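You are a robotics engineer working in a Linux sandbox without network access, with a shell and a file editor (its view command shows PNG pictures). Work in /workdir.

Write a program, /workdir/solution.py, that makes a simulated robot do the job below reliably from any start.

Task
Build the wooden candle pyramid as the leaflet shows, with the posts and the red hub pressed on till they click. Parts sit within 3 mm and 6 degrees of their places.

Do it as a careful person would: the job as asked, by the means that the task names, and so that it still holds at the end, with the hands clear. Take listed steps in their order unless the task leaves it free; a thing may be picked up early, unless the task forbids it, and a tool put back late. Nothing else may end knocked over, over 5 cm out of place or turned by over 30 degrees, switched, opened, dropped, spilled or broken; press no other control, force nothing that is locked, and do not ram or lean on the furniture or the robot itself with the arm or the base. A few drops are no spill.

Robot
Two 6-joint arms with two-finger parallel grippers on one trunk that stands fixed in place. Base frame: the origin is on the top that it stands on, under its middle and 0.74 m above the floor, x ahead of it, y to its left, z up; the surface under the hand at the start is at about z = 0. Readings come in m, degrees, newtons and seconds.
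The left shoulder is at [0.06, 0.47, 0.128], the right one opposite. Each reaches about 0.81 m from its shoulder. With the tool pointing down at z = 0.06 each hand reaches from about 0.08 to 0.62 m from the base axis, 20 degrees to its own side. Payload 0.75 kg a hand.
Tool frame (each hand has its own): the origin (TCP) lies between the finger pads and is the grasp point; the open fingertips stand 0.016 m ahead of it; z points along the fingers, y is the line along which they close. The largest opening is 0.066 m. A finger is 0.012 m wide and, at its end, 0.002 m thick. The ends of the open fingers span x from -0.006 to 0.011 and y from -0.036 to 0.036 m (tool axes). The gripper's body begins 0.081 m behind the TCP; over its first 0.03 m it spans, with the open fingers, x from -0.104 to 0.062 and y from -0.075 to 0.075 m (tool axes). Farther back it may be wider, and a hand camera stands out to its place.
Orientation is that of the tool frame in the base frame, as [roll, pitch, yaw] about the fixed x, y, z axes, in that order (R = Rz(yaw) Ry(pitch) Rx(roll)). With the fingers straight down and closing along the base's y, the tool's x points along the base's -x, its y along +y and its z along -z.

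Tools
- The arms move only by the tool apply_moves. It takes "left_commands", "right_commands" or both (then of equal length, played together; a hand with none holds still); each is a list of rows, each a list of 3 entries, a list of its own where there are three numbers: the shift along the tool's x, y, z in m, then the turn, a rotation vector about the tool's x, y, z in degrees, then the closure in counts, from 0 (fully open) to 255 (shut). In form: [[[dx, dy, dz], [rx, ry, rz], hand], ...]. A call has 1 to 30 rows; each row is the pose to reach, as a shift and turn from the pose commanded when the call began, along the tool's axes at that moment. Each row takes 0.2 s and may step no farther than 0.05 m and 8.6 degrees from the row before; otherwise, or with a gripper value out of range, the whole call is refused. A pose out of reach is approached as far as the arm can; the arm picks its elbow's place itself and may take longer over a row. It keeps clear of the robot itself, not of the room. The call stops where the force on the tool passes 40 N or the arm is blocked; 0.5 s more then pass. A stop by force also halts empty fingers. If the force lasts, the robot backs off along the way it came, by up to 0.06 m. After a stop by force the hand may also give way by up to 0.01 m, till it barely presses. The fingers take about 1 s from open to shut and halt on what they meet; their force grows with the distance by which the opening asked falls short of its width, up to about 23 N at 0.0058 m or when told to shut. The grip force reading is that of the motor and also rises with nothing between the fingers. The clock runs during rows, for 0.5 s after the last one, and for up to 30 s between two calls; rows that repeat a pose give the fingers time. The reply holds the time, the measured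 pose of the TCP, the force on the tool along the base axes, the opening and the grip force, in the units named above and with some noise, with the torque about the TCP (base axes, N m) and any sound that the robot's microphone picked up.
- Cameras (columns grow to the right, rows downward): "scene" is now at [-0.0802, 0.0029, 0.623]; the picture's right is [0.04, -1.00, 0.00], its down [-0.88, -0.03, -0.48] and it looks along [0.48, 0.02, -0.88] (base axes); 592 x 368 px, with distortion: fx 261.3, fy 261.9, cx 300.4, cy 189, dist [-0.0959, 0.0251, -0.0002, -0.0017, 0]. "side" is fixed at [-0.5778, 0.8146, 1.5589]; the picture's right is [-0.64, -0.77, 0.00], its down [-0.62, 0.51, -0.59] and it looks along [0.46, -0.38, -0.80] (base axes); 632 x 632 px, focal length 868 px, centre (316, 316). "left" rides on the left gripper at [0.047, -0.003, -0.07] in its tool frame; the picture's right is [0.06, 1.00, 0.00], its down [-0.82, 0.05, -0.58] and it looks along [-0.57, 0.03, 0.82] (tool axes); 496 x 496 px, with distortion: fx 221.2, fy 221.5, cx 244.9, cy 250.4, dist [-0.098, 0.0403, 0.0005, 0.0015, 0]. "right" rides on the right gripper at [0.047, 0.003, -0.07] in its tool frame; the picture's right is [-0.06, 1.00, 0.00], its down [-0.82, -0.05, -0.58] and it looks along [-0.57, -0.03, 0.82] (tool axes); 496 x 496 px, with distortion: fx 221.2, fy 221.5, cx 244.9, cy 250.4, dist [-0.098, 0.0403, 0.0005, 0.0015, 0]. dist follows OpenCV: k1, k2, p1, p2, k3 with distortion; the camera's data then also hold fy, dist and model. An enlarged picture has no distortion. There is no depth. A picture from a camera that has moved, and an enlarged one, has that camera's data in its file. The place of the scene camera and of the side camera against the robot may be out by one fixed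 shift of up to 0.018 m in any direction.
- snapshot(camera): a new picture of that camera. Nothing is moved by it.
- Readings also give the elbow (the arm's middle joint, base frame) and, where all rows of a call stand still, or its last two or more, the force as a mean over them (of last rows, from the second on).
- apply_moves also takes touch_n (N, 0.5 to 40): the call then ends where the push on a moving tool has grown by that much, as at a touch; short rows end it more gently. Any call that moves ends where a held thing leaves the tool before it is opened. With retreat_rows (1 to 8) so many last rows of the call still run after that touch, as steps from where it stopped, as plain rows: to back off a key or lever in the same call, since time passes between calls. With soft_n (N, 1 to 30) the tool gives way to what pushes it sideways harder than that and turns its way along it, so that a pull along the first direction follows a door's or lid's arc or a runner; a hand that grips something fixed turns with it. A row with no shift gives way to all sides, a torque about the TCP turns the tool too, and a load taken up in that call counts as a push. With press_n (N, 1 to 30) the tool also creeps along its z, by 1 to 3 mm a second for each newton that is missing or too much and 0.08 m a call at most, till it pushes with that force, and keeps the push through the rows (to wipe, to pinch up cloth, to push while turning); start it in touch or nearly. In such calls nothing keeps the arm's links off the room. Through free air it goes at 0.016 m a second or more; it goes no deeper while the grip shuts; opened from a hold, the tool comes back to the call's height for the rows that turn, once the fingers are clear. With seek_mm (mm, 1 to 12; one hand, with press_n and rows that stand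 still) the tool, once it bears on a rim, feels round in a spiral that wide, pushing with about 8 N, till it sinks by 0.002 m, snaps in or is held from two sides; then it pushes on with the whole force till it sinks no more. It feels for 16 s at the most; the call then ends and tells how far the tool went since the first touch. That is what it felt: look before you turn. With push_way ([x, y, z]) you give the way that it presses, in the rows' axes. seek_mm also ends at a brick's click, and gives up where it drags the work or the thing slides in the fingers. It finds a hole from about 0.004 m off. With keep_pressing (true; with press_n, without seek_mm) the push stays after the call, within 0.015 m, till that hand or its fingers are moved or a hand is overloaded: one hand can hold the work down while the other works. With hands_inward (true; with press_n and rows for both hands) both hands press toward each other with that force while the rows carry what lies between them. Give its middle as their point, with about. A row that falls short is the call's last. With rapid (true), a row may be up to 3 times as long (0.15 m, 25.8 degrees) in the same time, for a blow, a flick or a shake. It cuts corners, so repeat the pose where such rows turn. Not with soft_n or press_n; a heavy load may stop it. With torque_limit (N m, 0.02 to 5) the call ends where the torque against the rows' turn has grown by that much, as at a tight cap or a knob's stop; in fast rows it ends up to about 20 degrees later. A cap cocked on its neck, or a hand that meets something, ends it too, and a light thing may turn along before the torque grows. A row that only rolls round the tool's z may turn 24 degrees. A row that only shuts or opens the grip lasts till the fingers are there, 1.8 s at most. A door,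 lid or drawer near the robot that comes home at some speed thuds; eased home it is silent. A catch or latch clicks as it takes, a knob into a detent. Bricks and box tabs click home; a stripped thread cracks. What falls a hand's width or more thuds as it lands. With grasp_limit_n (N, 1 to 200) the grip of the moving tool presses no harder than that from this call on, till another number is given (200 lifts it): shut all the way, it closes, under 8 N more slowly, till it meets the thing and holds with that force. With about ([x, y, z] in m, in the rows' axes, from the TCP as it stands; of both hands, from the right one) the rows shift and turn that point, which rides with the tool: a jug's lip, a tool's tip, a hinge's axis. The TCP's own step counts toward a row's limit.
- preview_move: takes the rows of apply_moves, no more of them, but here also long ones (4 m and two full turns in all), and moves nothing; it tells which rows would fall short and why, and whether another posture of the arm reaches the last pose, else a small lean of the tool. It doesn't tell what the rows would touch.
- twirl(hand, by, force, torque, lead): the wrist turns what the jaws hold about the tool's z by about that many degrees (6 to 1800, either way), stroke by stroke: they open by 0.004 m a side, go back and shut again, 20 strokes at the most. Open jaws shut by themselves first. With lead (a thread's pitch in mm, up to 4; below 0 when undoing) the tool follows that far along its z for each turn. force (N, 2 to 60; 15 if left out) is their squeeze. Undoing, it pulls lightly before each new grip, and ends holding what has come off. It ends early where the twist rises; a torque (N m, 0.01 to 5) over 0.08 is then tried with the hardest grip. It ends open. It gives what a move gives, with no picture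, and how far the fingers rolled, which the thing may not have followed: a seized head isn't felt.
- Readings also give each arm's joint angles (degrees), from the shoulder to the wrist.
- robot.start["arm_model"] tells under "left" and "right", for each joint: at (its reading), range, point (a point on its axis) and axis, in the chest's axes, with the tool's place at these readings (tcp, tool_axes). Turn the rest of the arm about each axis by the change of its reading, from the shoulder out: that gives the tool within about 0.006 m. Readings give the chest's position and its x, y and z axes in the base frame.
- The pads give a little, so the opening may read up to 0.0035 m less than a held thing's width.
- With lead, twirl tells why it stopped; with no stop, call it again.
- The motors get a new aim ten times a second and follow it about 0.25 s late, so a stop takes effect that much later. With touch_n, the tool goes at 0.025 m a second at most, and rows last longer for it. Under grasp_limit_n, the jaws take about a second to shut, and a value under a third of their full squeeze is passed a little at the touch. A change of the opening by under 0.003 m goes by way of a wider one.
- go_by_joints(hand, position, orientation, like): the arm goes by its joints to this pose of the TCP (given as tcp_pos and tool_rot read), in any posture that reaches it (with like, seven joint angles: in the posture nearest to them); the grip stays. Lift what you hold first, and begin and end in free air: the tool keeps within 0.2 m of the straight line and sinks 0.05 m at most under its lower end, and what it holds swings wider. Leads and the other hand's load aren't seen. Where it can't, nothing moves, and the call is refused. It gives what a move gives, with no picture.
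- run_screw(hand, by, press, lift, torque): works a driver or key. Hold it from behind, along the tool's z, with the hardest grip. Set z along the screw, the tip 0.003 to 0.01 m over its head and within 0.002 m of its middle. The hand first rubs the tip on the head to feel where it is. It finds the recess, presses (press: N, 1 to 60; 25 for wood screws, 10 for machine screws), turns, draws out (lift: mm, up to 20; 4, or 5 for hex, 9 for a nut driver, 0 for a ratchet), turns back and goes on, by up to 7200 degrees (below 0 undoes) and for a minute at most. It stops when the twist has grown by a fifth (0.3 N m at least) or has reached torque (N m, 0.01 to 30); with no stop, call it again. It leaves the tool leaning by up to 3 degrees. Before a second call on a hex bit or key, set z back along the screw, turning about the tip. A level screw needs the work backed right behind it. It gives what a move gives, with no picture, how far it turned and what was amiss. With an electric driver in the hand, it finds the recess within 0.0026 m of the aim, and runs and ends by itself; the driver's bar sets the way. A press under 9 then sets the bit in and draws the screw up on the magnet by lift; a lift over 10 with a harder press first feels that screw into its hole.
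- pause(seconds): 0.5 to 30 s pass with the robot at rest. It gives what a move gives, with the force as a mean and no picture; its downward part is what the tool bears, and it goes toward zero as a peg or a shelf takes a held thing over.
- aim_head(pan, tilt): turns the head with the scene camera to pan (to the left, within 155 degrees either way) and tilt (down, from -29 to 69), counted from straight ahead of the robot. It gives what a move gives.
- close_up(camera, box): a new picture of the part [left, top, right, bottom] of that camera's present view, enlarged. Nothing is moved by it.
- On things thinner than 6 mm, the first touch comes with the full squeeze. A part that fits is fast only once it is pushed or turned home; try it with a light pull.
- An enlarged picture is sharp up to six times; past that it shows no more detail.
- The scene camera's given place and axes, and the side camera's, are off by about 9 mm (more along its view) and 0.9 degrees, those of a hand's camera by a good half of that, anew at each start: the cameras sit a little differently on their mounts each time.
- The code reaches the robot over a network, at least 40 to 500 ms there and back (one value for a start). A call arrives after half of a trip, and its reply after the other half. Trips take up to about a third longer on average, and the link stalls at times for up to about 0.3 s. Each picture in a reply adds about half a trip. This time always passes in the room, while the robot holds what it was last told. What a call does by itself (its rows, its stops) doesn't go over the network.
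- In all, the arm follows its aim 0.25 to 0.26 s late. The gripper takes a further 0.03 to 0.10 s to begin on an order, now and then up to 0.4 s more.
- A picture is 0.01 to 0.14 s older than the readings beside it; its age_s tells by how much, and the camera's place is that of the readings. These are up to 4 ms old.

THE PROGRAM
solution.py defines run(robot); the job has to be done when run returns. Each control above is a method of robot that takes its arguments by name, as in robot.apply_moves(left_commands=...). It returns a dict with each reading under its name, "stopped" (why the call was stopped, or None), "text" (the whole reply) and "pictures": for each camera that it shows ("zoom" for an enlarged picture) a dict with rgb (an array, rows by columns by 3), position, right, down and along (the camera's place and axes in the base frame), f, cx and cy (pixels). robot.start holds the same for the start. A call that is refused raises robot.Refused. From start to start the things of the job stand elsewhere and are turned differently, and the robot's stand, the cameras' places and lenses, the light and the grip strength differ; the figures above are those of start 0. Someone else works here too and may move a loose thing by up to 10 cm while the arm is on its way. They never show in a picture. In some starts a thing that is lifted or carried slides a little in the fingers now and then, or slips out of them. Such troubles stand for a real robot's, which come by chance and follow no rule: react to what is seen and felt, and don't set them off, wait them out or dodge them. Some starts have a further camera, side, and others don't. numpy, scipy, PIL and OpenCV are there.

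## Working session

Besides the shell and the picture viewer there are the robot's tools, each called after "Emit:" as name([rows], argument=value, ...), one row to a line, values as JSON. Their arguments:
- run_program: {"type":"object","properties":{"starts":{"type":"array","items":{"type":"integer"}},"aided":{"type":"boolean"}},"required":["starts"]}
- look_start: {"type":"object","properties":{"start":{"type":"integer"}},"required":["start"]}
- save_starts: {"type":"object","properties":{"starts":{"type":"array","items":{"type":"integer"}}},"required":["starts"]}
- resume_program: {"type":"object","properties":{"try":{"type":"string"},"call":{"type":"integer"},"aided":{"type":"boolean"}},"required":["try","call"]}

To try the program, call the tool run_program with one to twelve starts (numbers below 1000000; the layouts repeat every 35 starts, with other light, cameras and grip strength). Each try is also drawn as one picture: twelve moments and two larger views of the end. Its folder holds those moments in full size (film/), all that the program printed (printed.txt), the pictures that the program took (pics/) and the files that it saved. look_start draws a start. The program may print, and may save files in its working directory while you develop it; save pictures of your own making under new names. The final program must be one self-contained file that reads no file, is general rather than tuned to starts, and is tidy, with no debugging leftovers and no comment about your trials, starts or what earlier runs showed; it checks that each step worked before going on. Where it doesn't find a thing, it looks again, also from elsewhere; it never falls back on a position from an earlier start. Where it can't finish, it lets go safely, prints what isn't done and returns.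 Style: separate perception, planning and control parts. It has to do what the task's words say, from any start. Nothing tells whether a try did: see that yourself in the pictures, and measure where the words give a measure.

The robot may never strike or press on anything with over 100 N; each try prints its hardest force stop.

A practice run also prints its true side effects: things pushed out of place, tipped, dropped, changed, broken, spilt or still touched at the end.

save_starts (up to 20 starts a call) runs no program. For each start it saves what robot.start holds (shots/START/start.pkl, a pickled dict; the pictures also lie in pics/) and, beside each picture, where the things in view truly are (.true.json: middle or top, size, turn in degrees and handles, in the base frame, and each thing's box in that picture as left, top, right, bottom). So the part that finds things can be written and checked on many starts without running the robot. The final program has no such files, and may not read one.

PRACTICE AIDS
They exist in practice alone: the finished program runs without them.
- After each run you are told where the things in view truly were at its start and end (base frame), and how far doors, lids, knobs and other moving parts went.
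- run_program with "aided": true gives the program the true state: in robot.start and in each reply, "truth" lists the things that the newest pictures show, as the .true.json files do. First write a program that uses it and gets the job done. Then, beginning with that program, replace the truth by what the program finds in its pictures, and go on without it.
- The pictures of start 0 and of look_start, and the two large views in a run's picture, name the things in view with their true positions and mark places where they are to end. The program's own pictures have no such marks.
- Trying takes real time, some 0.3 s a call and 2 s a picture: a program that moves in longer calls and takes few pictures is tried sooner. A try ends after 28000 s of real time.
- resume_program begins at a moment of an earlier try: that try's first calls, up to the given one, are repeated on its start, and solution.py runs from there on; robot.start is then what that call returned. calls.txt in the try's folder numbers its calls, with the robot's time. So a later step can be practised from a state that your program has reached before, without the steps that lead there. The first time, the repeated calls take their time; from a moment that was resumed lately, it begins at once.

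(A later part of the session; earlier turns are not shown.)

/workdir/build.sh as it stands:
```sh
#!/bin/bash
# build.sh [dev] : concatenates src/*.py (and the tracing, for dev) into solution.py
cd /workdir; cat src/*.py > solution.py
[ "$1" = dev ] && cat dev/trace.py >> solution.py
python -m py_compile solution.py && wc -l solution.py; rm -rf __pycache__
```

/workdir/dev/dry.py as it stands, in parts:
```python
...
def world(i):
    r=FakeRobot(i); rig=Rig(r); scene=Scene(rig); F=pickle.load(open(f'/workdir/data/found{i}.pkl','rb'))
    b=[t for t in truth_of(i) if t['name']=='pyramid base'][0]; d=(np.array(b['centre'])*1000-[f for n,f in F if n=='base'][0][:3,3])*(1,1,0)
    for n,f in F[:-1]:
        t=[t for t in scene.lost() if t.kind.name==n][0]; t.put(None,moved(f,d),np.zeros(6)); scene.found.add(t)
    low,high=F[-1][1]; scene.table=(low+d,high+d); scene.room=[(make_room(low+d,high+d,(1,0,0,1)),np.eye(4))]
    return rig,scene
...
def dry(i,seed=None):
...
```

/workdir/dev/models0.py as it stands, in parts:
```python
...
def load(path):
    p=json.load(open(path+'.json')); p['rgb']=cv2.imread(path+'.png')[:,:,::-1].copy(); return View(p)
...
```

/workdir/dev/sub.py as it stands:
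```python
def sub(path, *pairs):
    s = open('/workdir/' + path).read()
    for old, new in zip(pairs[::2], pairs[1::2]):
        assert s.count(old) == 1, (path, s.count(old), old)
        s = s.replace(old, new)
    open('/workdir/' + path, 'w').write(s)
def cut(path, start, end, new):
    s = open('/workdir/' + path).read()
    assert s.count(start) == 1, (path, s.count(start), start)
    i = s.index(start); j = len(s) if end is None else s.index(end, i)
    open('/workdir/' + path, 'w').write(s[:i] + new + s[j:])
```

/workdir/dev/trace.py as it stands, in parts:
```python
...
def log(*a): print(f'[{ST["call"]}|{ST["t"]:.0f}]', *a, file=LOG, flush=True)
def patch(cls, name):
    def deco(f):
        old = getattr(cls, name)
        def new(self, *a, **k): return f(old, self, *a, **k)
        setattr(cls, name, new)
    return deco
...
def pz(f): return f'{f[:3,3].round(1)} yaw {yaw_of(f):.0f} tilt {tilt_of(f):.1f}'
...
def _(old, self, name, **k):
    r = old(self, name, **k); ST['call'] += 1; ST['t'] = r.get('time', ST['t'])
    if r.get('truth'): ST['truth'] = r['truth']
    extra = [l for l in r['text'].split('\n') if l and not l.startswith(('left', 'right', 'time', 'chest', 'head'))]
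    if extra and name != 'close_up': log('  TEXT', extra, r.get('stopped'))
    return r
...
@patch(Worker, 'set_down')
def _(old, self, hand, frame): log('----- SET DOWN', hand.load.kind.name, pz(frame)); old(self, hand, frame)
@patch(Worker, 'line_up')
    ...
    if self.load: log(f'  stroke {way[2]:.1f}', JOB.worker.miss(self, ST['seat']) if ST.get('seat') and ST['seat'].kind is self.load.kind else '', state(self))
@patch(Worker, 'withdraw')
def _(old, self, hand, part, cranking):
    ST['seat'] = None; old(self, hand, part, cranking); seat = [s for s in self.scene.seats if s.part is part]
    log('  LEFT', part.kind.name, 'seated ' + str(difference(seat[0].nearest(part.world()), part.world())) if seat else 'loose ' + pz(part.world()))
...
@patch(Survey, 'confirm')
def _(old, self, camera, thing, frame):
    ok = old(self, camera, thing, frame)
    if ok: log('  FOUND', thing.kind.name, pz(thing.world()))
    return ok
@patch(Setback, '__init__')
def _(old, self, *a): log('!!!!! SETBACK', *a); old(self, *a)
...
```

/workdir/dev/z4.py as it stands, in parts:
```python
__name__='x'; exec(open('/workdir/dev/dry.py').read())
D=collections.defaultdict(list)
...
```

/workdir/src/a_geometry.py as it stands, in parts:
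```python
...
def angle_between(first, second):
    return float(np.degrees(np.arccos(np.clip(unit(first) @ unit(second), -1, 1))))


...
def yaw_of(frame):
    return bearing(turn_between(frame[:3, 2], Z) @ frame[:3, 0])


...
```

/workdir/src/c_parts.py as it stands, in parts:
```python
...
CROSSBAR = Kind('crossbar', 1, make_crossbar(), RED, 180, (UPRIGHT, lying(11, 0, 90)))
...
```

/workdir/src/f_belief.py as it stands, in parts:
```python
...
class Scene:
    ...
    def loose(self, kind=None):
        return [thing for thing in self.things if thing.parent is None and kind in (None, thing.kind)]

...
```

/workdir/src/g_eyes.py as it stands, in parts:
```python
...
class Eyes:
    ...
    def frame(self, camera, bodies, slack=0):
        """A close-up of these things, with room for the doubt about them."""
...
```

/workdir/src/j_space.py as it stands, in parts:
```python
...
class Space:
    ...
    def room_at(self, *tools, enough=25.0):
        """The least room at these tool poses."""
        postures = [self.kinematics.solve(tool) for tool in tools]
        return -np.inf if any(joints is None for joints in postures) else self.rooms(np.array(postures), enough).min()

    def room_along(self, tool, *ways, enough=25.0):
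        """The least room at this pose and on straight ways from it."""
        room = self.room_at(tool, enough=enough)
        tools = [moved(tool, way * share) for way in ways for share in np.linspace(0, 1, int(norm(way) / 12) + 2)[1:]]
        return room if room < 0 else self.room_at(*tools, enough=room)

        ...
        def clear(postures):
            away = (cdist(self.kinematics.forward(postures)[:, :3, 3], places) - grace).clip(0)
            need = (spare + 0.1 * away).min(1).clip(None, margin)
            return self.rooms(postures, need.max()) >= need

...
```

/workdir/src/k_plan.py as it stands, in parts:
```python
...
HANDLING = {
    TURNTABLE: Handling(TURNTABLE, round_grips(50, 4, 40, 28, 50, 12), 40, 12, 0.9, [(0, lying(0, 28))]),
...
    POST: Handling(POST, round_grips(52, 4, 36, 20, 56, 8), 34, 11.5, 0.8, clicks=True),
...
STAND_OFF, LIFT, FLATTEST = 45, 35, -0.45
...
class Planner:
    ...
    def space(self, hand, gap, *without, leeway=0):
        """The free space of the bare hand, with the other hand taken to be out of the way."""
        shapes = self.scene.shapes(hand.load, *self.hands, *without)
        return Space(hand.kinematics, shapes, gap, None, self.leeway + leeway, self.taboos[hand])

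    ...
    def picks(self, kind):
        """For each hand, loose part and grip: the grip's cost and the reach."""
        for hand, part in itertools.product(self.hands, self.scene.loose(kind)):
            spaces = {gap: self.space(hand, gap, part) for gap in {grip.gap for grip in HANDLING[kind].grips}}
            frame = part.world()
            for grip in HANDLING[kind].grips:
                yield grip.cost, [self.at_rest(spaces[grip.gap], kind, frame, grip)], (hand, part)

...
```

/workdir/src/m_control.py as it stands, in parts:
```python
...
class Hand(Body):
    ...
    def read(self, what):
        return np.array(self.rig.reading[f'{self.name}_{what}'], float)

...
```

```bash
cd /workdir; cat src/k_plan.py
```

```text
# ======================================================================================
# Planning: which hand takes which part where, and by which grip
# ======================================================================================

class Grip:
    """The tool's frame in a part's, and the opening with which to take it. A spare grip only serves to move it."""

    def __init__(self, cost, frame, gap, spare=False):
        self.cost, self.frame, self.gap, self.spare = cost, frame, gap, spare


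def nip(frame, yaw, pitch, beyond=0.0):
    """The tool on a straight part, with the fingertips this far beyond the frame's origin."""
    return frame @ pose(aimed(yaw, pitch)) @ shift(-2, 0, beyond - FINGER_TIP)


def round_grips(z, depth, gap, best, fallen_z, beyond):
    """Grips on a turned part at the height z, with the TCP short of its axis by depth; and flat ones for a fallen part."""
    grips = [Grip(abs(pitch - best) / 12, pose(aimed(0, pitch), Z * z) @ shift(-1, 0, -depth), gap, pitch < 0)
             for pitch in (10, 20, 30, 40, -15, -30)]
    return grips + [Grip(3, nip(shift(z=fallen_z), 0, side * pitch, beyond - (90 - pitch) / 15), gap, True)
                    for pitch in (90, 75, 60, 52, 45) for side in (1, -1)]


def crossbar_grips():
    grips = [Grip(abs(pitch - 20) / 12 + abs(x) / 15, nip(shift(x, 0, 5), 180, pitch), 40, abs(x) > 30 or pitch < 0)
             for x in (0, -30, 30, -60, 60, -78, 78) for pitch in (-30, -15, 5, 20, 35)]
    return grips + [Grip(3 + abs(x) / 15, nip(pose(rot(X * -90), (x, 0, 6)), yaw, pitch), 28, True)
                    for x in (0, -40, 40) for yaw in (0, 180) for pitch in (-20, 0, 25)]


def vane_grips():
    grips = [Grip(abs(pitch - 22) / 12, nip(shift(1, 0, 3.5), 180, pitch), 22) for pitch in (10, 20, 30, 40)]
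    for yaw, pitch in itertools.product((0, 180), (10, 25, -10, 40, -30)):
        for roll in range(0, 360, 15):
            stem = pose(rot(X * roll), (14, 0, 5.1))
            grips.append(Grip(1 + abs(wrap(roll, 90)) / 30, nip(stem, yaw, pitch, 3 + abs(wrap(roll, 90)) / 20), 24, True))
        for roll in (0, 180):
            blade = pose(rot(X * (BLADE_TWIST + roll)), (54, 0, 5))
            grips.append(Grip(4, nip(blade, yaw, pitch, 3.5), 48, True))
    peg = pose(rot(X * 180), (0, 0, -6))
    return grips + [Grip(3, nip(peg, yaw, pitch, 2), 18, True) for yaw in (90, -90) for pitch in (22, -22, 32, -32)]


class Landing:
    """A way to set a part down: the attitude in which it is let go, and the rest into which it settles."""

    def __init__(self, kind, rest, attitude):
        self.kind, self.rest, self.attitude = kind, rest, kind.landed(attitude)

    @functools.lru_cache(4096)
    def suits(self, grip):
        tools = [self.attitude @ turn @ grip.frame for turn in HANDLING[self.kind].spins]
        return any(tool[2, 2] < FLATTEST and clears_table(tool, grip.gap) for tool in tools)


class Handling:
    """How a kind is held and fitted.

    parting: the opening that lets it go; rim: its height over the seat where it meets it;
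    aim: how closely it has to be lined up; tips: for a rest, an attitude from which it tips into that."""

    def __init__(self, kind, grips, parting, rim, aim, tips=(), clicks=False):
        self.parting, self.rim, self.aim, self.clicks = parting, rim, aim, clicks
        self.spins = [spin(angle) for angle in range(0, 360, kind.period if kind.period >= 180 else 15)]
        seen = [carry(inverse(grip.frame), kind.cloud) for grip in grips]
        self.grips = [grip for grip, points in zip(grips, seen)
                      if PALM.distance(points).min() > 10 and make_fingers(grip.gap).distance(points).min() > 0]
        self.usual = [grip for grip in self.grips if not grip.spare]
        self.landings = [Landing(kind, *way) for way in sorted([*enumerate(kind.rests), *tips], key=FIRST)]


HANDLING = {
    TURNTABLE: Handling(TURNTABLE, round_grips(50, 4, 40, 28, 50, 12), 40, 12, 0.9, [(0, lying(0, 28))]),
    SNOWMAN: Handling(SNOWMAN, round_grips(15, 9, 38, 28, 19.5, 9), 36, 7.8, 0.9),
    POST: Handling(POST, round_grips(52, 4, 36, 20, 56, 8), 34, 11.5, 0.8, clicks=True),
    CANDLE: Handling(CANDLE, round_grips(38, 6, 32, 22, 40, 5), 30, 10, 0.9),
    CROSSBAR: Handling(CROSSBAR, crossbar_grips(), 38, 16, 0.7, [(0, lying(0, 0, 50))]),
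    HUB: Handling(HUB, round_grips(26, 10, 34, 20, 28, 8), 32, 12, 0.8, [(0, lying(0, 28))], clicks=True),
    VANE: Handling(VANE, vane_grips(), 17, 12, 0.6, [(0, lying(0, 4, -50)), (1, lying(0, -4, -108))]),
}
STAND_OFF, LIFT, FLATTEST = 45, 35, -0.45
Move = collections.namedtuple('Move', 'cost hand part grip hold spot')


def strain(joints):
    """How awkward a posture is: near the end of the reach or of a joint's range, or twisted."""
    if joints is None or joints[2] < 30 or joints[4] < 16 or (np.abs(joints[[3, 5]]) > 158).any():
        return np.inf
    short = np.array([48 - joints[2], joints[2] - 140, 38 - joints[4], joints[4] - 105, abs(joints[5]) - 135]).clip(0)
    return float(abs(joints[3]) / 60 + abs(joints[5]) / 90 + short @ (0.15, 0.1, 0.12, 0.1, 0.1))


class Reach:
    """The best way for a hand to hold a part by one grip in one of several frames.

    Its floor is known at once; its cost, which counts the room round the hand, is worked out on demand."""

    def __init__(self, space, frames, grip, rise=LIFT):
        self.space, self.grip, self.rise, self.frame = space, grip, rise, None
        tools = [(frame @ grip.frame, frame) for frame in frames if frame[2] @ grip.frame[:, 2] < FLATTEST]
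        self.options = sorted(((strain(space.kinematics.solve(tool)) + 3 * space.dislike(tool), frame)
                               for tool, frame in tools), key=FIRST)
        self.floor = self.options[0][0] if self.options else np.inf

    def cost(self):
        best = np.inf
        for floor, frame in self.options:
            if floor >= best - 0.3:
                break
            tool = frame @ self.grip.frame
            ways = (-STAND_OFF * tool[:3, 2], Z * self.rise)
            cost = max(floor, *(strain(self.space.kinematics.solve(moved(tool, way))) - 1 for way in ways))
            room = self.space.room_along(tool, *ways, enough=8.0) if cost < best else -1
            cost += (8 - room) / 3 if room >= 0 else np.inf
            if cost < best and -np.inf < self.space.room_at(moved(tool, ways[0] + Z * 50), enough=0.0) < 0:
                cost += 4
            if cost < best:
                best, self.frame = cost, frame
        return best

    def hold(self, part):
        """The tool's frame in the part's."""
        return inverse(part.world()) @ self.frame @ self.grip.frame


def cheapest(choices, count=1, limit=np.inf):
    """The best few of the choices (extra cost, reaches, anything), each with its whole cost first."""
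    best = []
    for floor, extra, reaches, about in sorted(((extra + sum(reach.floor for reach in reaches), extra, reaches, about)
                                                for extra, reaches, about in choices), key=FIRST):
        bar = best[-1][0] if len(best) == count else limit
        if floor >= bar:
            break
        for reach in reaches:
            floor += reach.cost - reach.floor if floor < bar else 0
        if floor < bar:
            best = sorted(best + [(floor, reaches, about)], key=FIRST)[:count]
    return best


class Planner:
    REGRIP = 7

    def __init__(self, scene):
        self.scene, self.hands = scene, list(scene.hands.values())
        self.taboos, self.leeway = {hand: [] for hand in self.hands}, 0

    def space(self, hand, gap, *without, leeway=0):
        """The free space of the bare hand, with the other hand taken to be out of the way."""
        shapes = self.scene.shapes(hand.load, *self.hands, *without)
        return Space(hand.kinematics, shapes, gap, None, self.leeway + leeway, self.taboos[hand])

    def roadway(self, hand):
        """The free space of the hand as it is now, load and all."""
        load = carry(hand.load.frame, hand.load.kind.cloud) if hand.load else None
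        return Space(hand.kinematics, self.scene.shapes(hand.load, hand), hand.gap, load)

    def at_rest(self, space, kind, frame, grip):
        return Reach(space, [frame @ turn for turn in HANDLING[kind].spins], grip)

    def at_seat(self, space, seat, grip):
        return Reach(space, [seat.world() @ turn for turn in HANDLING[seat.kind].spins], grip, rim_height(seat.kind) + 25)

    def picks(self, kind):
        """For each hand, loose part and grip: the grip's cost and the reach."""
        for hand, part in itertools.product(self.hands, self.scene.loose(kind)):
            spaces = {gap: self.space(hand, gap, part) for gap in {grip.gap for grip in HANDLING[kind].grips}}
            frame = part.world()
            for grip in HANDLING[kind].grips:
                yield grip.cost, [self.at_rest(spaces[grip.gap], kind, frame, grip)], (hand, part)

    def fittings(self, kind):
        """For each hand, free seat and grip: the grip's cost and the reach."""
        for hand in self.hands:
            space = self.space(hand, HANDLING[kind].parting)
            for seat, grip in itertools.product(self.scene.free(kind), HANDLING[kind].usual):
                yield grip.cost, [self.at_seat(space, seat, grip)], (hand, seat)

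    def next_move(self, kind):
        """The best move of a loose part: straight to a seat, or to a spot from where it gets there."""
        picks, fittings = list(self.picks(kind)), list(self.fittings(kind))
        direct = [(extra, pick + fitting, (hand, part))
                  for (extra, pick, (hand, part)), (_, fitting, (other, _)) in itertools.product(picks, fittings)
                  if hand is other and pick[0].grip is fitting[0].grip]
        moves = [Move(cost, hand, part, pick.grip, pick.hold(part), None) for cost, (pick, _), (hand, part) in cheapest(direct)]
        if moves and moves[0].cost < self.REGRIP + 6:
            return moves[0]
        rests = {part: kind.leans(part.world()).argmin() for part in self.scene.loose(kind)}
        for landing in HANDLING[kind].landings:
            able = [pick for pick in picks if landing.rest <= rests[pick[2][1]] and landing.suits(pick[1][0].grip)]
            firsts = [(cost, pick.grip, hand, (part, pick)) for cost, (pick,), (hand, part) in self.best_of_each(able)]
            moves += [Move(cost, hand, part, pick.grip, pick.hold(part), put.frame) for cost, (put, _), (hand, (part, pick))
                      in cheapest(self.handovers(landing, firsts, fittings), limit=moves[0].cost if moves else np.inf)]
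            if moves:
                return min(moves, key=FIRST)
        return None

    def best_of_each(self, choices):
        return [best for hand in self.hands for best in cheapest([choice for choice in choices if choice[2][0] is hand], 2)]

    def onward(self, landing, fittings):
        """The grips by which a part gets on after this landing: into its seat, or else into a better rest."""
        if landing.rest == 0:
            return [(cost, fitting.grip, hand, None) for cost, (fitting,), (hand, _) in self.best_of_each(fittings)]
        handling = HANDLING[landing.kind]
        lies = next(other for other in handling.landings if other.rest == landing.rest)
        grips = [grip for better in handling.landings if better.rest < landing.rest
                 for grip in sorted(handling.grips, key=lambda grip: grip.cost) if lies.suits(grip) and better.suits(grip)]
        return [(grip.cost, grip, hand, None) for hand in self.hands for grip in grips[:4]]

    def handovers(self, landing, firsts, fittings):
        """The choices of landing a part by one of the first grips, and taking it anew by one that brings it on."""
        kind, lasts = landing.kind, self.onward(landing, fittings) if firsts else []
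        spaces = {(hand, grip): self.space(hand, grip.gap) for _, grip, hand, _ in firsts + lasts}
        settled = kind.landed(kind.rests[landing.rest])
        for spot in self.spots(landing) if lasts else ():
            puts, takes = ([(cost, self.at_rest(spaces[hand, grip], kind, spot @ frame, grip), (hand, about))
                            for cost, grip, hand, about in ends] for ends, frame in ((firsts, landing.attitude), (lasts, settled)))
            for (first, put, about), (last, take, _) in itertools.product(puts, takes):
                yield self.REGRIP + first + last, [put, take], about

    def held_grip(self, hand):
        """The grip by which the hand really holds its load."""
        return Grip(0, inverse(hand.load.frame), max(HANDLING[hand.load.kind].parting, hand.gap + 9))

    def seat_for(self, hand):
        """A seat that the load can be brought to as it is held, and its frame there; else None."""
        kind, grip = hand.load.kind, self.held_grip(hand)
        space = self.space(hand, grip.gap, leeway=2)
        choices = [(0, [self.at_seat(space, seat, grip)], seat) for seat in self.scene.free(kind) if is_steady(kind, grip)]
        return next(((seat, reach.frame) for _, (reach,), seat in cheapest(choices)), None)

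    def spot_for(self, hand, planned=None):
        """A frame on the table in which to set the load down as it is held; else None."""
        kind, grip = hand.load.kind, self.held_grip(hand)
        space = self.space(hand, grip.gap, leeway=2)

        def options():
            if planned is not None:
                yield [(0, [self.at_rest(space, kind, planned, grip)], None)]
            landings = [landing for landing in HANDLING[kind].landings if landing.suits(grip)]
            for landing in landings:
                yield self.handovers(landing, [(0, grip, hand, None)], list(self.fittings(kind)))
            for landing in landings + [Landing(kind, None, pose(aimed(0, 10)) @ hand.load.frame)]:
                yield [(0, [self.at_rest(space, kind, spot @ landing.attitude, grip)], None) for spot in self.spots(landing)]

        return next((reaches[0].frame for choices in options() for _, reaches, _ in cheapest(choices)), None)

    def supplier(self, kind):
        """The hand that is to fit the next parts to the rotor: the one nearest to them, if it reaches."""
        seat = self.scene.free(kind)[0]
        axis = seat.parent.world()[:3, 3]

        def cost(hand):
            facing = shift(*axis) @ spin(bearing(hand.kinematics.shoulder - axis) - yaw_of(seat.frame)) @ seat.frame
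            tool = moved(facing, Z * 40) @ HANDLING[kind].usual[-2].frame
            away = sum(norm(hand.kinematics.shoulder - part.world()[:3, 3]) for part in self.scene.loose(kind))
            return strain(hand.kinematics.solve(tool)) > 3, away

        return min(self.hands, key=cost)

    def swing(self, hand, tool, kind):
        """How much nearer a swing of the rotor can bring a free seat to its supplier, and the poses of that swing."""
        best = (0, [])
        if not self.scene.free(kind):
            return best
        rotor = self.scene.one(TURNTABLE)
        axis, space = shift(*rotor.world()[:3, 3]), self.space(hand, HANDLING[kind].parting, *self.scene.family(rotor))
        facing = bearing(self.supplier(kind).kinematics.shoulder - axis[:3, 3])
        bearings = np.array([bearing(seat.world()[:3, 3] - axis[:3, 3]) - facing for seat in self.scene.free(kind)])
        for step in (-5, 5):
            tools = []
            for angle in range(step, 25 * step, step):
                tools.append(axis @ spin(angle) @ inverse(axis) @ tool)
                ends = (tools[-1], tools[-1] @ shift(z=-STAND_OFF))
                awkward = max(strain(hand.kinematics.solve(end)) for end in ends)
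                if awkward > 3.5 or space.room_at(*ends) < 3:
                    break
                before, after = (max(np.abs(wrap(bearings + turn)).min(), 20) for turn in (0, angle - 2.4 * step))
                best = max(best, (before - after - 8 * awkward, tools[:]), key=FIRST)
        return best

    def cranking(self, kind):
        """The best move that only turns the rotor, by a part already fitted to it."""
        moves = []
        for hand, seat in itertools.product(self.hands, self.scene.seats):
            if seat.kind is kind and seat.part and seat.parent is not self.scene.one(BASE):
                space = self.space(hand, HANDLING[kind].parting, seat.part)
                grips = [Grip(grip.cost, grip.frame, HANDLING[kind].parting) for grip in HANDLING[kind].usual]
                for cost, (reach,), _ in cheapest([(grip.cost, [self.at_seat(space, seat, grip)], None) for grip in grips]):
                    gain = self.swing(hand, reach.frame @ reach.grip.frame, kind)[0]
                    moves += [Move(cost - gain / 10, hand, seat.part, reach.grip, reach.hold(seat.part), None)] * int(gain > 0)
        return min(moves, key=FIRST, default=None)

    def outlook(self, hand, point, turn):
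        """A pose well above everything from which the hand's camera sees the point, turned off the arm's heading."""
        yaw, space = bearing(point - hand.kinematics.shoulder) + turn, self.roadway(hand)
        for height, back, pitch in itertools.product((195, 250), (110, 160, 210), (15, 30) if turn else (35, 15)):
            tool = pose(aimed(yaw, pitch), point * (1, 1, 0) - heading(yaw) * back + Z * height)
            if strain(hand.kinematics.solve(tool)) < 3 and space.room_at(tool) >= 25:
                return tool
        return None

    def spots(self, landing):
        """Frames on the bare table over which a part may be landed."""
        kind, (low, high) = landing.kind, self.scene.table
        wide = np.linalg.norm(carry(landing.attitude, kind.cloud)[:, :2], axis=1).max()
        places = np.pad(grid(*(np.arange(low[k] + 110, high[k] - 110, 45) for k in (0, 1))), ((0, 0), (0, 1)))
        absent = self.hands + [hand.load for hand in self.hands]
        room = np.min([solid.distance(carry(inverse(frame), places + Z * 10)) for solid, frame in self.scene.shapes(*absent)], 0)
        places = places[np.argsort(-np.minimum(room, wide + 50) + np.abs(places - (270, 0, 0)) @ (0.1, 0.04, 0))]
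        yaws = range(0, 360, 30) if tilt_of(landing.attitude) > 1 else range(0, 180, 30) if kind is CROSSBAR else [0]
        spots = (shift(*place) @ spin(yaw) for place in places[:40] for yaw in yaws)
        return [spot for spot in spots if self.scene.clearance(kind, spot @ landing.attitude, *absent) > 22]


def rim_height(kind):
    """The height over its seat where a part first meets the pyramid."""
    return SHAFT_TOP + WASHER_TOP - PLATE_TOP - POST_SHOULDER if kind is CROSSBAR else HANDLING[kind].rim


def is_steady(kind, grip):
    """Whether this grip is near enough to one that is meant for fitting the part."""
    handling = HANDLING[kind]
    steps = [difference(turn @ usual.frame, grip.frame) for usual in handling.usual for turn in handling.spins]
    return abs(grip.frame[2, 1]) < 0.14 and any(norm(step[:3]) < 20 and norm(step[3:]) < 25 for step in steps)


def squarings(kind, hold):
    """The rolls by which a part may square itself between the closing fingers."""
    askew = wrap(bearing(hold[1:3, 1]), 90)
    if kind is not VANE or abs(hold[0, 1]) > 0.5 or abs(askew) < 8:
        return [np.eye(4)]
    return [shift(z=5.1) @ pose(rot(X * roll)) @ shift(z=-5.1) for roll in (0, askew, askew - 90 * np.sign(askew))]


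def slides(load):
    """The larger changes of a part that has slid between the fingers; `load` is its frame in the tool's."""
    pinch = shift(z=FINGER_TIP / 2)
    steps = [pose(rot(Y * angle)) for angle in (12, -12, 25, -25, 40, -40)] + [shift(*way) for way in (8 * X, -8 * X, 8 * Z)]
    return [inverse(load) @ pinch @ step @ inverse(pinch) @ load for step in steps]
```

```bash
cd /workdir; export OMP_NUM_THREADS=1; python - <<'E'
exec(open('/workdir/dev/sub.py').read())
sub('dev/trace.py', """@patch(Worker, 'withdraw')
def _(old, self, hand, part, cranking):
    ST['seat'] = None; old(self, hand, part, cranking);""", """@patch(Worker, 'look_back')
def _(old, self, hand, part):
    ST['seat'] = None; old(self, hand, part);""",
"""def _(old, self, camera, thing, frame):
    ok = old(self, camera, thing, frame)
""", """def _(old, self, camera, thing, rivals):
    ok = old(self, camera, thing, rivals)
""",
"""('left', 'right', 'time', 'chest', 'head'))]""", """('left', 'right', 'time', 'chest', 'head')) and 'stops so far' not in l]""",
"""@patch(Setback, '__init__')""", """PRES = []
@patch(Survey, 'presence')
def _(old, self, camera, view, thing):
    p = old(self, camera, view, thing); PRES.append(f'{thing.kind.name[:3]} {p:.2f}'); return p
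@patch(Survey, 'doubts')
def _(old, self, kind):
    PRES.clear(); r = old(self, kind); log('  presence', ', '.join(PRES), 'DOUBTS' if r else '', *[t.kind.name for t in r]); return r
@patch(Setback, '__init__')""",
"""log('----- SET DOWN', hand.load.kind.name, pz(frame)); old(self, hand, frame)""", """log('----- SET DOWN', hand.load.kind.name, pz(frame)); ST['seat'] = None; old(self, hand, frame)""")
E
./build.sh dev; python -c "import pyflakes" ; cat src/d_vision.py
```

```text
2521 solution.py


# ======================================================================================
# Perception: pictures, and fitting a solid's outline to them
# ======================================================================================

def ramp(value, width):
    return 0.5 + 0.5 * np.tanh(value / (2 * width))


class Palette:
    """One camera's colour cast, taken from the green of the table, and how dim white may look in it."""

    def __init__(self, rgb, dimmest):
        self.cast, self.dimmest = np.array([-0.17, -0.2], np.float32), dimmest
        for _ in range(3):
            red, blue, light = self.tones(rgb[::3, ::3])
            green = (red < 0.09) & (np.abs(blue) < 0.14) & (light > 3.8)
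            if green.mean() > 0.03:
                self.cast += [np.median(red[green]), np.median(blue[green])]

    def tones(self, rgb):
        logs = np.log(rgb.astype(np.float32) + 6)
        return logs[..., 0] - logs[..., 1] - self.cast[0], logs[..., 2] - logs[..., 1] - self.cast[1], logs.max(-1)

    def likeness(self, rgb):
        """For each material, how much each pixel looks like it (0 to 1)."""
        rgb = cv2.GaussianBlur(rgb, (0, 0), 0.6)
        red, blue, light = self.tones(rgb)
        glare, burnt = ramp(light - 5.5, 0.02), ramp(rgb[..., 1] - np.float32(240), 4)
        grey = ramp(red - 0.1, 0.02) * ramp(0.38 - red, 0.03) * ramp(blue + 0.07, 0.03)
        dark = ramp(4.1 - light, 0.1)
        looks = np.empty((11,) + red.shape, np.float32)
        looks[TABLE] = ramp(0.12 - red, 0.02) * ramp(blue + 0.25, 0.04) * (1 - glare)
        looks[WOOD] = (ramp(red - 0.23 + 0.15 * glare + 0.3 * burnt, 0.03) * ramp(0.72 - red, 0.04)
                       * ramp(0.02 + 0.15 * burnt - blue, 0.03) * ramp(blue + 0.62, 0.05))
        looks[RED] = ramp(red - 0.63, 0.05) * ramp(blue + 0.25, 0.05)
        looks[WHITE] = looks[PAPER] = np.maximum(grey, glare * ramp(blue + 0.07, 0.03)) * ramp(light - self.dimmest, 0.1)
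        looks[BLACK] = looks[GRIPPER] = ramp(4.35 - light, 0.1) * ramp(0.5 - red, 0.05) * ramp(red - 0.07, 0.03)
        looks[BRASS] = ramp(red - 0.05, 0.05) * ramp(-0.5 - blue + 0.3 * glare, 0.06)
        looks[STEEL] = ramp(red - 0.04, 0.03) * ramp(0.4 - red, 0.03) * ramp(blue + 0.15, 0.04)
        looks[HOLE] = np.maximum(dark, 0.4 * looks[RED])
        looks[BROWN] = ramp(red - 0.4, 0.03) * ramp(0.72 - red, 0.04) * ramp(blue + 0.24, 0.03)
        return looks


class View:
    """An undistorted picture. Points are given in the camera's frame."""

    def __init__(self, picture, palette):
        self.focal, self.centre = picture['f'], np.array([picture['cx'], picture['cy']])
        self.rgb = picture['rgb']
        if 'dist' in picture:
            lens = np.array([[self.focal, 0, self.centre[0]], [0, picture['fy'], self.centre[1]], [0, 0, 1]])
            plain = np.array([[self.focal, 0, self.centre[0]], [0, self.focal, self.centre[1]], [0, 0, 1]])
            self.rgb = cv2.undistort(self.rgb, lens, np.array(picture['dist']), None, plain)
        self.size = np.array(self.rgb.shape[1::-1])
        self.colour = cv2.cvtColor(self.rgb.astype(np.float32) / 255, cv2.COLOR_RGB2Lab)
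        self.looks = palette.likeness(self.rgb)

    def project(self, points):
        return points[..., :2] / np.maximum(points[..., 2:], 1e-3) * self.focal + self.centre

    def rays(self, pixels):
        return unit(np.c_[(pixels - self.centre) / self.focal, np.ones(len(pixels))])

    def holds(self, pixels, margin=3):
        return ((pixels >= margin) & (pixels < self.size - 1 - margin)).all(-1)

    def like(self, material, pixels):
        column, row = np.moveaxis(np.clip(np.rint(pixels), 0, self.size - 1).astype(int), -1, 0)
        return self.looks[material, row, column]

    def shows(self, points, others, stride=6):
        """Which of these points are in the picture and not hidden behind the (solid, frame) pairs."""
        pixels = self.project(points)
        cells, index = np.unique(np.rint(pixels.reshape(-1, 2).clip(0, self.size) / stride) @ (1, 1j), return_inverse=True)
        far = cast_all(others, self.rays(np.c_[cells.real, cells.imag] * stride))[0][index].reshape(points.shape[:-1])
        return self.holds(pixels) & (far > np.linalg.norm(points, axis=-1) - 6)


def cast_all(bodies, rays):
    """Distance, material, normal and index of the first of the (solid, frame) pairs on each ray."""
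    count = len(rays)
    far, material, normal, which = np.full(count, np.inf), np.full(count, TABLE), np.zeros((count, 3)), np.full(count, -1)
    for index, (solid, frame) in enumerate(bodies):
        middle, radius = solid.bounds()
        middle = carry(frame, middle)
        near = np.flatnonzero(middle @ middle - np.maximum(rays @ middle, 0) ** 2 < radius ** 2)
        if len(near):
            reach, stuff, facing = solid.cast(inverse(frame)[:3, 3], rays[near] @ frame[:3, :3])
            first = reach < far[near]
            near = near[first]
            far[near], material[near], normal[near], which[near] = reach[first], stuff[first], facing[first], index
    return far, material, normal, which


class Outline:
    """Points on the visible edges of a solid in one view, with the material on either side."""

    def __init__(self, view, solid, frame, others=(), count=260):
        self.view = view
        eye = inverse(frame)[:3, 3]
        scale = norm(carry(frame, solid.bounds()[0])) / view.focal
        points, tangents = solid.contours(eye, max(2.5 * scale, solid.bounds()[1] / 45))
        keep = view.holds(view.project(carry(frame, points)))
        points, tangents = points[keep], tangents[keep]
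        keep = solid.cast(eye, unit(points - eye))[0] > np.linalg.norm(points - eye, axis=1) - 0.6
        points, tangents = points[keep], tangents[keep]
        seen = carry(frame, points)
        pixels = view.project(seen)
        along = unit(view.project(carry(frame, points + 0.1 * tangents)) - pixels)
        normals = np.c_[-along[:, 1], along[:, 0]]
        bodies = [(solid, frame), *others]
        back, front = (cast_all(bodies, view.rays(pixels + side * normals)) for side in (-0.8, 0.8))
        distance = np.linalg.norm(seen, axis=1)
        hidden = np.zeros(len(points), bool)
        for side in (-3, 3) if len(others) else ():
            far, material = cast_all(others, view.rays(pixels + side * normals))[:2]
            hidden |= (far < distance - 1.5) | ((material == GRIPPER) & (far < distance + 12))
        with np.errstate(invalid='ignore'):
            step = np.abs(back[0] - front[0]) > 5
        crease = (back[2] * front[2]).sum(1) < 0.45
        shows = (back[1] != front[1]) | ((step | crease) & (back[1] != GRIPPER))
        keep = np.flatnonzero(shows & ~hidden & ((back[3] == 0) | (front[3] == 0)))
        keep = keep[np.linspace(0, len(keep) - 1, min(count, len(keep))).astype(int)]
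        self.points, self.pixels, self.normals = points[keep], pixels[keep], normals[keep]
        self.sides = np.c_[back[1][keep], front[1][keep]]
        self.own = np.c_[back[3][keep] == 0, front[3][keep] == 0]
        self.plain = self.sides[:, 0] == self.sides[:, 1]
        self.frame, self.scale = frame, scale

    def search(self, reach, choices=4):
        """Finds the likeliest picture edges across each point."""
        view, steps = self.view, np.arange(-reach - 3, reach + 4)
        line = self.pixels[:, None] + self.normals[:, None] * steps[:, None]
        along = np.c_[self.normals[:, 1], -self.normals[:, 0]][:, None]
        colour = sum(cv2.remap(view.colour, (line + along * aside).astype(np.float32), None, cv2.INTER_LINEAR,
                               borderMode=cv2.BORDER_REPLICATE) for aside in (-1.5, 0, 1.5)) / 3
        slope = np.linalg.norm((colour[:, 2:] - colour[:, :-2]) * (0.6, 1, 1), axis=2)
        before, peak, after = slope[:, 1:-3], slope[:, 2:-2], slope[:, 3:-1]
        offset = steps[3:-3] + np.clip(0.5 * (before - after) / np.minimum(before - 2 * peak + after, -1e-6), -0.5, 0.5)
        score = ((peak >= before) & (peak > after) & (peak > 1.2)) * peak / (peak + 4)
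        length = 2 * reach + 1
        for side, starts in enumerate(((0, 1, 2), (4, 5, 6))):
            mine, theirs = (view.like(self.sides[:, k, None], line) for k in (side, 1 - side))
            near = np.max([mine[:, k:k + length] for k in starts], axis=0)
            alien = 1 - np.min([theirs[:, k:k + length] for k in starts], axis=0)
            score = score * np.where(self.own[:, side, None], 0.1 + 0.9 * near, 0.15 + 0.85 * np.maximum(near, 0.6 * alien))
        lighter = colour[:, 5:-1, 0] - colour[:, 1:-5, 0]
        gloomy = np.isin(self.sides, (HOLE, BLACK, GRIPPER)).astype(int)
        score = score * np.where(lighter * (gloomy[:, :1] - gloomy[:, 1:]) < 0, 0.2, 1)
        score = score * np.where(self.plain, 0.5, 1)[:, None]
        best = np.argsort(-score / (1 + (offset / reach) ** 2), axis=1)[:, :choices]
        self.offsets, self.scores = np.take_along_axis(offset, best, 1), np.take_along_axis(score, best, 1)
        return self

    def agreement(self):
        return float((self.scores / (1 + (self.offsets / 2.5) ** 2)).max(1).mean()) if len(self.points) else 0.0

    def misses(self, frame, blur):
        """Each point's distance from its best edge, that edge's score, and how a step moves the point."""
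        seen = carry(frame, self.points)
        gaps = self.offsets - ((self.view.project(seen) - self.pixels) * self.normals).sum(1)[:, None]
        best = (self.scores / (1 + (gaps / blur) ** 2)).argmax(1)[:, None]
        gain = self.view.focal / seen[:, 2:]
        push = (gain * np.c_[self.normals, -(self.normals * seen[:, :2]).sum(1) / seen[:, 2]]) @ frame[:3, :3]
        return (np.take_along_axis(gaps, best, 1)[:, 0], np.take_along_axis(self.scores, best, 1)[:, 0],
                np.c_[push, np.radians(np.cross(self.points, push))])

    def scan(self, offsets, width):
        """How well the colours on both sides of the outline agree with each shift (camera frame)."""
        use = np.flatnonzero(~self.plain)
        use = use[::max(1, len(use) // 70)]
        if len(use) < 6:
            return np.zeros(len(offsets))
        pixels = self.view.project(carry(self.frame, self.points[use]) + offsets[:, None])
        agree = 1
        for side, sign in enumerate((-1, 1)):
            probe = pixels + sign * width * self.normals[use]
            mine, theirs = (self.view.like(self.sides[use, k], probe) for k in (side, 1 - side))
            agree = agree * np.where(self.own[use, side], mine, np.maximum(mine, 0.6 * (1 - theirs)))
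        return (agree * self.view.holds(pixels)).mean(1)


class Fit:
    """A solid's frame in the camera, refined on its edges from a start and a Gaussian prior."""

    ROUNDS = ((12, (8, 5, 3)), (6, (3, 2, 1.5)), (3, (1.2, 0.9, 0.9)))

    def __init__(self, sights, prior, spread, start=None, rounds=ROUNDS):
        self.frame = prior if start is None else start
        self.support, self.count, self.surprise = 0.0, 0, 0.0
        stiffness = np.linalg.inv(spread)
        for reach, blurs in rounds:
            outlines = [Outline(view, solid, self.frame, others) for view, solid, others in sights]
            self.outlines = outlines = [line.search(reach) for line in outlines if len(line.points) >= 8]
            if not outlines:
                self.support = 0.0
                return
            for blur in blurs:
                gap, score, slopes = map(np.concatenate, zip(*(line.misses(self.frame, blur) for line in outlines)))
                weight = score / (1 + (gap / blur) ** 2) ** 2 * min(1, 30 / len(gap))
                self.information, pull = slopes.T @ (slopes * weight[:, None]), slopes.T @ (weight * gap)
                step = np.linalg.solve(self.information + stiffness, pull + stiffness @ difference(self.frame, prior))
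                self.frame, self.pull = nudge(self.frame, step), pull - self.information @ step
        worth = np.where(np.concatenate([line.plain for line in outlines]), 0.3, 1)
        found = np.minimum(score / worth.clip(0.5) / 0.35, 1) / (1 + (gap / 1.3) ** 4)
        self.support, self.count = float(found @ worth / worth.sum()), float(worth.sum())
        step = difference(prior, self.frame)
        self.surprise = float(np.sqrt(step @ stiffness @ step))

    def merit(self):
        return self.support * self.count / (self.count + 10) - 0.002 * self.surprise ** 2

    def trusted(self):
        return self.support > 0.5 and self.count >= 14 and self.surprise < 7Traceback (most recent call last):
  File "<string>", line 1, in <module>
    import pyflakes
ModuleNotFoundError: No module named 'pyflakes'
```

```bash
cd /workdir; export OMP_NUM_THREADS=1; (timeout 500 python dev/dry.py 17 10 0 > /tmp/dry_a.txt 2>&1 &) ; timeout 500 python dev/dry.py drop1 0 1 2 ; cat /tmp/dry_a.txt
```

```text
0 [turntable r1] turR16>0 turL0 [snowman r1] snoR5 snoR6 snoR19>0 snoL3 [post r1] posR0 posL14>0 posL1 [candle r1] canR0 canR18>0 canL1 [crossbar r1] croL19>1 croR19>1 croR16>1 croR16>1 croR16>1 croR16>1 croR16>1 croR16>1 croR16>1 croR16>1 croR16>1 croR16>1 croR16>1 croR16>1 croR16>1 croR16>1 croR16>1 croR16>1 croR16>1 croR16>1 croR16>1 croR16>1 croR16>1 croR16>1 croR16>1 croR16>1 croR16>1 croR16>1 croR16>1 croR16>1 croR16>1 croR16>1 croR16>1 croR16>1 croR16>1 croR16>1 croR16>1 croR16>1 croR16>1 croR16>1 croR16>1 croR16>1 croR16>1 croR16>1 croR16>1 croR16>1 croR16>1 croR16>1 croR16>1 croR16>1 croR16>1 croR16>1 croR16>1 croR16>1 croR16>1 croR16>1 croR16>1 croR16>1 | 316s routes 6s
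17 turR2 snoR6 snoR6 snoR13 posR1 posR1 canR0 canR3 stall stall stall **crossbar NONE**[(array([ 66., 343.,  -0.]), 13, np.int64(0))] | 12s routes 4s
10 turR3 snoL4 snoR7 snoR14>0 snoL4 posR2 posR3 canR1 canR10>0 canL1 croL4 hubR1 vanL5~40 vanL6~75 vanL6~70 vanL6~75 vanL6~70 vanL6 | 14s routes 5s
0 turR2 snoR5 snoR6 snoR14>0 snoL4 posL0 posR1 canR0 canR8>0 canL1 croL6 hubR1 vanL5~5 vanL5~-60 vanL7~-70 vanL8~-75 vanL14>0 vanR4~-30 vanL15>0 vanL5 | 18s routes 6s
```

```bash
cd /workdir; export OMP_NUM_THREADS=1; cat > /tmp/c17.py <<'E'
__name__='x'; exec(open('/workdir/dev/dry.py').read())
rig,scene,P=dry(17)
print([(round(g.cost,1),g.frame[:3,3].round(),g.spare) for g in HANDLING[CROSSBAR].grips])
for t in scene.loose(): print(t.kind.name,t.world()[:3,3].round(),round(yaw_of(t.world())))
for c,(r,),(h,p) in P.picks(CROSSBAR):
    if r.floor<np.inf:
        rooms=[(round(f,1),round(r.space.room_at(fr@r.grip.frame),1), round(r.space.room_along(fr@r.grip.frame,-STAND_OFF*(fr@r.grip.frame)[:3,2],Z*35),1)) for f,fr in r.options if f<np.inf]
        print(h.name,HANDLING[CROSSBAR].grips.index(r.grip),r.grip.frame[:3,3].round(),round(angle_between(r.grip.frame[:3,2],-Z)),round(r.cost,1),rooms)
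E
python /tmp/c17.py
```

```text
17 turR2 snoR6 snoR6 snoR13 posR1 posR1 canR0 canR3 stall stall stall **crossbar NONE**[(array([ 66., 343.,  -0.]), 13, np.int64(0))] | 11s routes 4s
[(4.2, array([-10.,   0.,  18.]), True), (2.9, array([-6.,  0., 20.]), True), (1.2, array([-1.,  0., 21.]), False), (0.0, array([ 4., -0., 21.]), False), (1.2, array([ 8., -0., 19.]), False), (6.2, array([-40.,   0.,  18.]), True), (4.9, array([-36.,   0.,  20.]), True), (3.2, array([-31.,   0.,  21.]), False), (2.0, array([-26.,  -0.,  21.]), False), (3.2, array([-22.,  -0.,  19.]), False), (6.2, array([20.,  0., 18.]), True), (4.9, array([24.,  0., 20.]), True), (3.2, array([29.,  0., 21.]), False), (2.0, array([34., -0., 21.]), False), (3.2, array([38., -0., 19.]), False), (8.2, array([-70.,   0.,  18.]), True), (6.9, array([-66.,   0.,  20.]), True), (5.2, array([-61.,   0.,  21.]), True), (4.0, array([-56.,  -0.,  21.]), True), (5.2, array([-52.,  -0.,  19.]), True), (8.2, array([50.,  0., 18.]), True), (6.9, array([54.,  0., 20.]), True), (5.2, array([59.,  0., 21.]), True), (4.0, array([64., -0., 21.]), True), (5.2, array([68., -0., 19.]), True), (9.4, array([-88.,   0.,  18.]), True), (8.1, array([-84.,   0.,  20.]), True), (6.5, array([-79.,   0.,  21.]), True), (5.2, array([-74.,  -0.,  21.]), True), (6.5, array([-70.,  -0.,  19.]), True), (9.4, array([68.,  0., 18.]), True), (8.1, array([72.,  0., 20.]), True), (6.5, array([77.,  0., 21.]), True), (5.2, array([82., -0., 21.]), True), (6.5, array([86., -0., 19.]), True), (3.0, array([ 7., 14.,  6.]), True), (3.0, array([ 2., 16.,  6.]), True), (3.0, array([-5., 15.,  6.]), True), (3.0, array([-7., 14.,  6.]), True), (3.0, array([-2., 16.,  6.]), True), (3.0, array([ 5., 15.,  6.]), True), (5.7, array([-33.,  14.,   6.]), True), (5.7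, array([-38.,  16.,   6.]), True), (5.7, array([-45.,  15.,   6.]), True), (5.7, array([-47.,  14.,   6.]), True), (5.7, array([-42.,  16.,   6.]), True), (5.7, array([-35.,  15.,   6.]), True), (5.7, array([47., 14.,  6.]), True), (5.7, array([42., 16.,  6.]), True), (5.7, array([35., 15.,  6.]), True), (5.7, array([33., 14.,  6.]), True), (5.7, array([38., 16.,  6.]), True), (5.7, array([45., 15.,  6.]), True)]
leaflet [517. 133.   1.] 0
base [290.  -5.   0.] -90
rack [365. 268.  -0.] -180
crossbar [ 66. 343.  -0.] 13
hub [ 144. -223.   -0.] -15
vane [250. 478.  13.] -49
vane [159. 175.  13.] 11
vane [128. -72.  13.] 86
vane [406. 201.  13.] 47
vane [102. 210.  13.] 167
vane [283. 235.  13.] 139
left 0 [-10.   0.  18.] 30 inf [(2.1, np.float64(-27.3), np.float64(-27.3)), (2.8, np.float64(-31.9), np.float64(-31.9))]
left 1 [-6.  0. 20.] 15 inf [(2.6, np.float64(-29.3), np.float64(-29.3)), (3.2, np.float64(-31.9), np.float64(-31.9))]
left 2 [-1.  0. 21.] 5 inf [(3.3, np.float64(-31.8), np.float64(-31.8)), (3.4, np.float64(-31.5), np.float64(-31.5))]
left 3 [ 4. -0. 21.] 20 inf [(3.9, np.float64(-31.9), np.float64(-31.9)), (4.1, np.float64(-29.0), np.float64(-29.0))]
left 4 [ 8. -0. 19.] 35 inf [(5.6, np.float64(-25.9), np.float64(-25.9)), (5.6, np.float64(-31.9), np.float64(-31.9))]
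left 5 [-40.   0.  18.] 30 inf [(1.6, np.float64(-14.1), np.float64(-14.1)), (2.4, np.float64(-30.0), np.float64(-30.0))]
left 6 [-36.   0.  20.] 15 inf [(2.2, np.float64(-21.4), np.float64(-21.4)), (2.8, np.float64(-31.0), np.float64(-31.0))]
left 7 [-31.   0.  21.] 5 inf [(3.0, np.float64(-28.0), np.float64(-28.0)), (3.4, np.float64(-31.8), np.float64(-31.8))]
left 8 [-26.  -0.  21.] 20 inf [(3.8, np.float64(-31.9), np.float64(-31.9)), (4.0, np.float64(-31.5), np.float64(-31.5))]
left 9 [-22.  -0.  19.] 35 inf [(5.4, np.float64(-32.8), np.float64(-32.8)), (5.6, np.float64(-31.2), np.float64(-31.2))]
left 10 [20.  0. 18.] 30 inf [(2.6, np.float64(-31.8), np.float64(-31.8)), (3.3, np.float64(-32.8), np.float64(-32.8))]
left 11 [24.  0. 20.] 15 inf [(3.0, np.float64(-31.9), np.float64(-31.9)), (3.4, np.float64(-31.6), np.float64(-31.6))]
left 12 [29.  0. 21.] 5 inf [(3.3, np.float64(-27.0), np.float64(-27.0)), (3.4, np.float64(-31.9), np.float64(-31.9))]
left 13 [34. -0. 21.] 20 inf [(3.8, np.float64(-30.9), np.float64(-30.9)), (4.4, np.float64(-21.4), np.float64(-21.4))]
left 14 [38. -0. 19.] 35 inf [(5.6, np.float64(-30.0), np.float64(-30.0))]
left 15 [-70.   0.  18.] 30 2.2 [(1.0, np.float64(4.5), np.float64(4.5)), (1.9, np.float64(-22.4), np.float64(-22.4))]
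left 16 [-66.   0.  20.] 15 inf [(1.7, np.float64(-3.8), np.float64(-3.8)), (2.4, np.float64(-27.7), np.float64(-27.7))]
left 17 [-61.   0.  21.] 5 inf [(2.7, np.float64(-15.4), np.float64(-15.4)), (3.2, np.float64(-31.4), np.float64(-31.4))]
left 18 [-56.  -0.  21.] 20 inf [(3.9, np.float64(-23.7), np.float64(-23.7)), (4.0, np.float64(-32.4), np.float64(-32.4))]
left 19 [-52.  -0.  19.] 35 inf [(5.1, np.float64(-30.1), np.float64(-30.1)), (5.6, np.float64(-32.4), np.float64(-32.4))]
left 20 [50.  0. 18.] 30 inf [(3.0, np.float64(-32.3), np.float64(-32.3)), (3.6, np.float64(-30.2), np.float64(-30.2))]
left 21 [54.  0. 20.] 15 inf [(3.3, np.float64(-32.2), np.float64(-32.2)), (3.5, np.float64(-23.8), np.float64(-23.8))]
left 22 [59.  0. 21.] 5 inf [(3.1, np.float64(-12.6), np.float64(-12.6)), (3.4, np.float64(-30.7), np.float64(-30.7))]
left 23 [64. -0. 21.] 20 inf [(4.3, np.float64(-26.0), np.float64(-26.0)), (4.5, np.float64(-3.9), np.float64(-3.9))]
left 24 [68. -0. 19.] 35 inf [(5.5, np.float64(-22.2), np.float64(-22.2))]
left 25 [-88.   0.  18.] 30 1.9 [(0.7, np.float64(4.5), np.float64(4.5)), (1.5, np.float64(-12.9), np.float64(-12.9))]
left 26 [-84.   0.  20.] 15 2.2 [(1.4, np.float64(5.7), np.float64(5.7)), (2.2, np.float64(-20.4), np.float64(-20.4))]
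left 27 [-79.   0.  21.] 5 inf [(2.5, np.float64(-4.1), np.float64(-4.1)), (3.0, np.float64(-27.4), np.float64(-27.4))]
left 28 [-74.  -0.  21.] 20 inf [(3.8, np.float64(-15.5), np.float64(-15.5)), (4.0, np.float64(-31.2), np.float64(-31.2))]
left 29 [-70.  -0.  19.] 35 inf [(4.8, np.float64(-26.0), np.float64(-26.0)), (5.4, np.float64(-32.9), np.float64(-32.9))]
left 30 [68.  0. 18.] 30 inf [(3.3, np.float64(-32.9), np.float64(-32.9)), (3.8, np.float64(-25.8), np.float64(-25.8))]
left 31 [72.  0. 20.] 15 inf [(3.4, np.float64(-31.3), np.float64(-31.3)), (3.5, np.float64(-14.5), np.float64(-14.5))]
left 32 [77.  0. 21.] 5 inf [(3.1, np.float64(-0.9), np.float64(-0.9)), (3.3, np.float64(-26.3), np.float64(-26.3))]
left 33 [82. -0. 21.] 20 5.3 [(4.4, np.float64(-20.5), np.float64(-20.5)), (4.4, np.float64(5.3), np.float64(5.3))]
```

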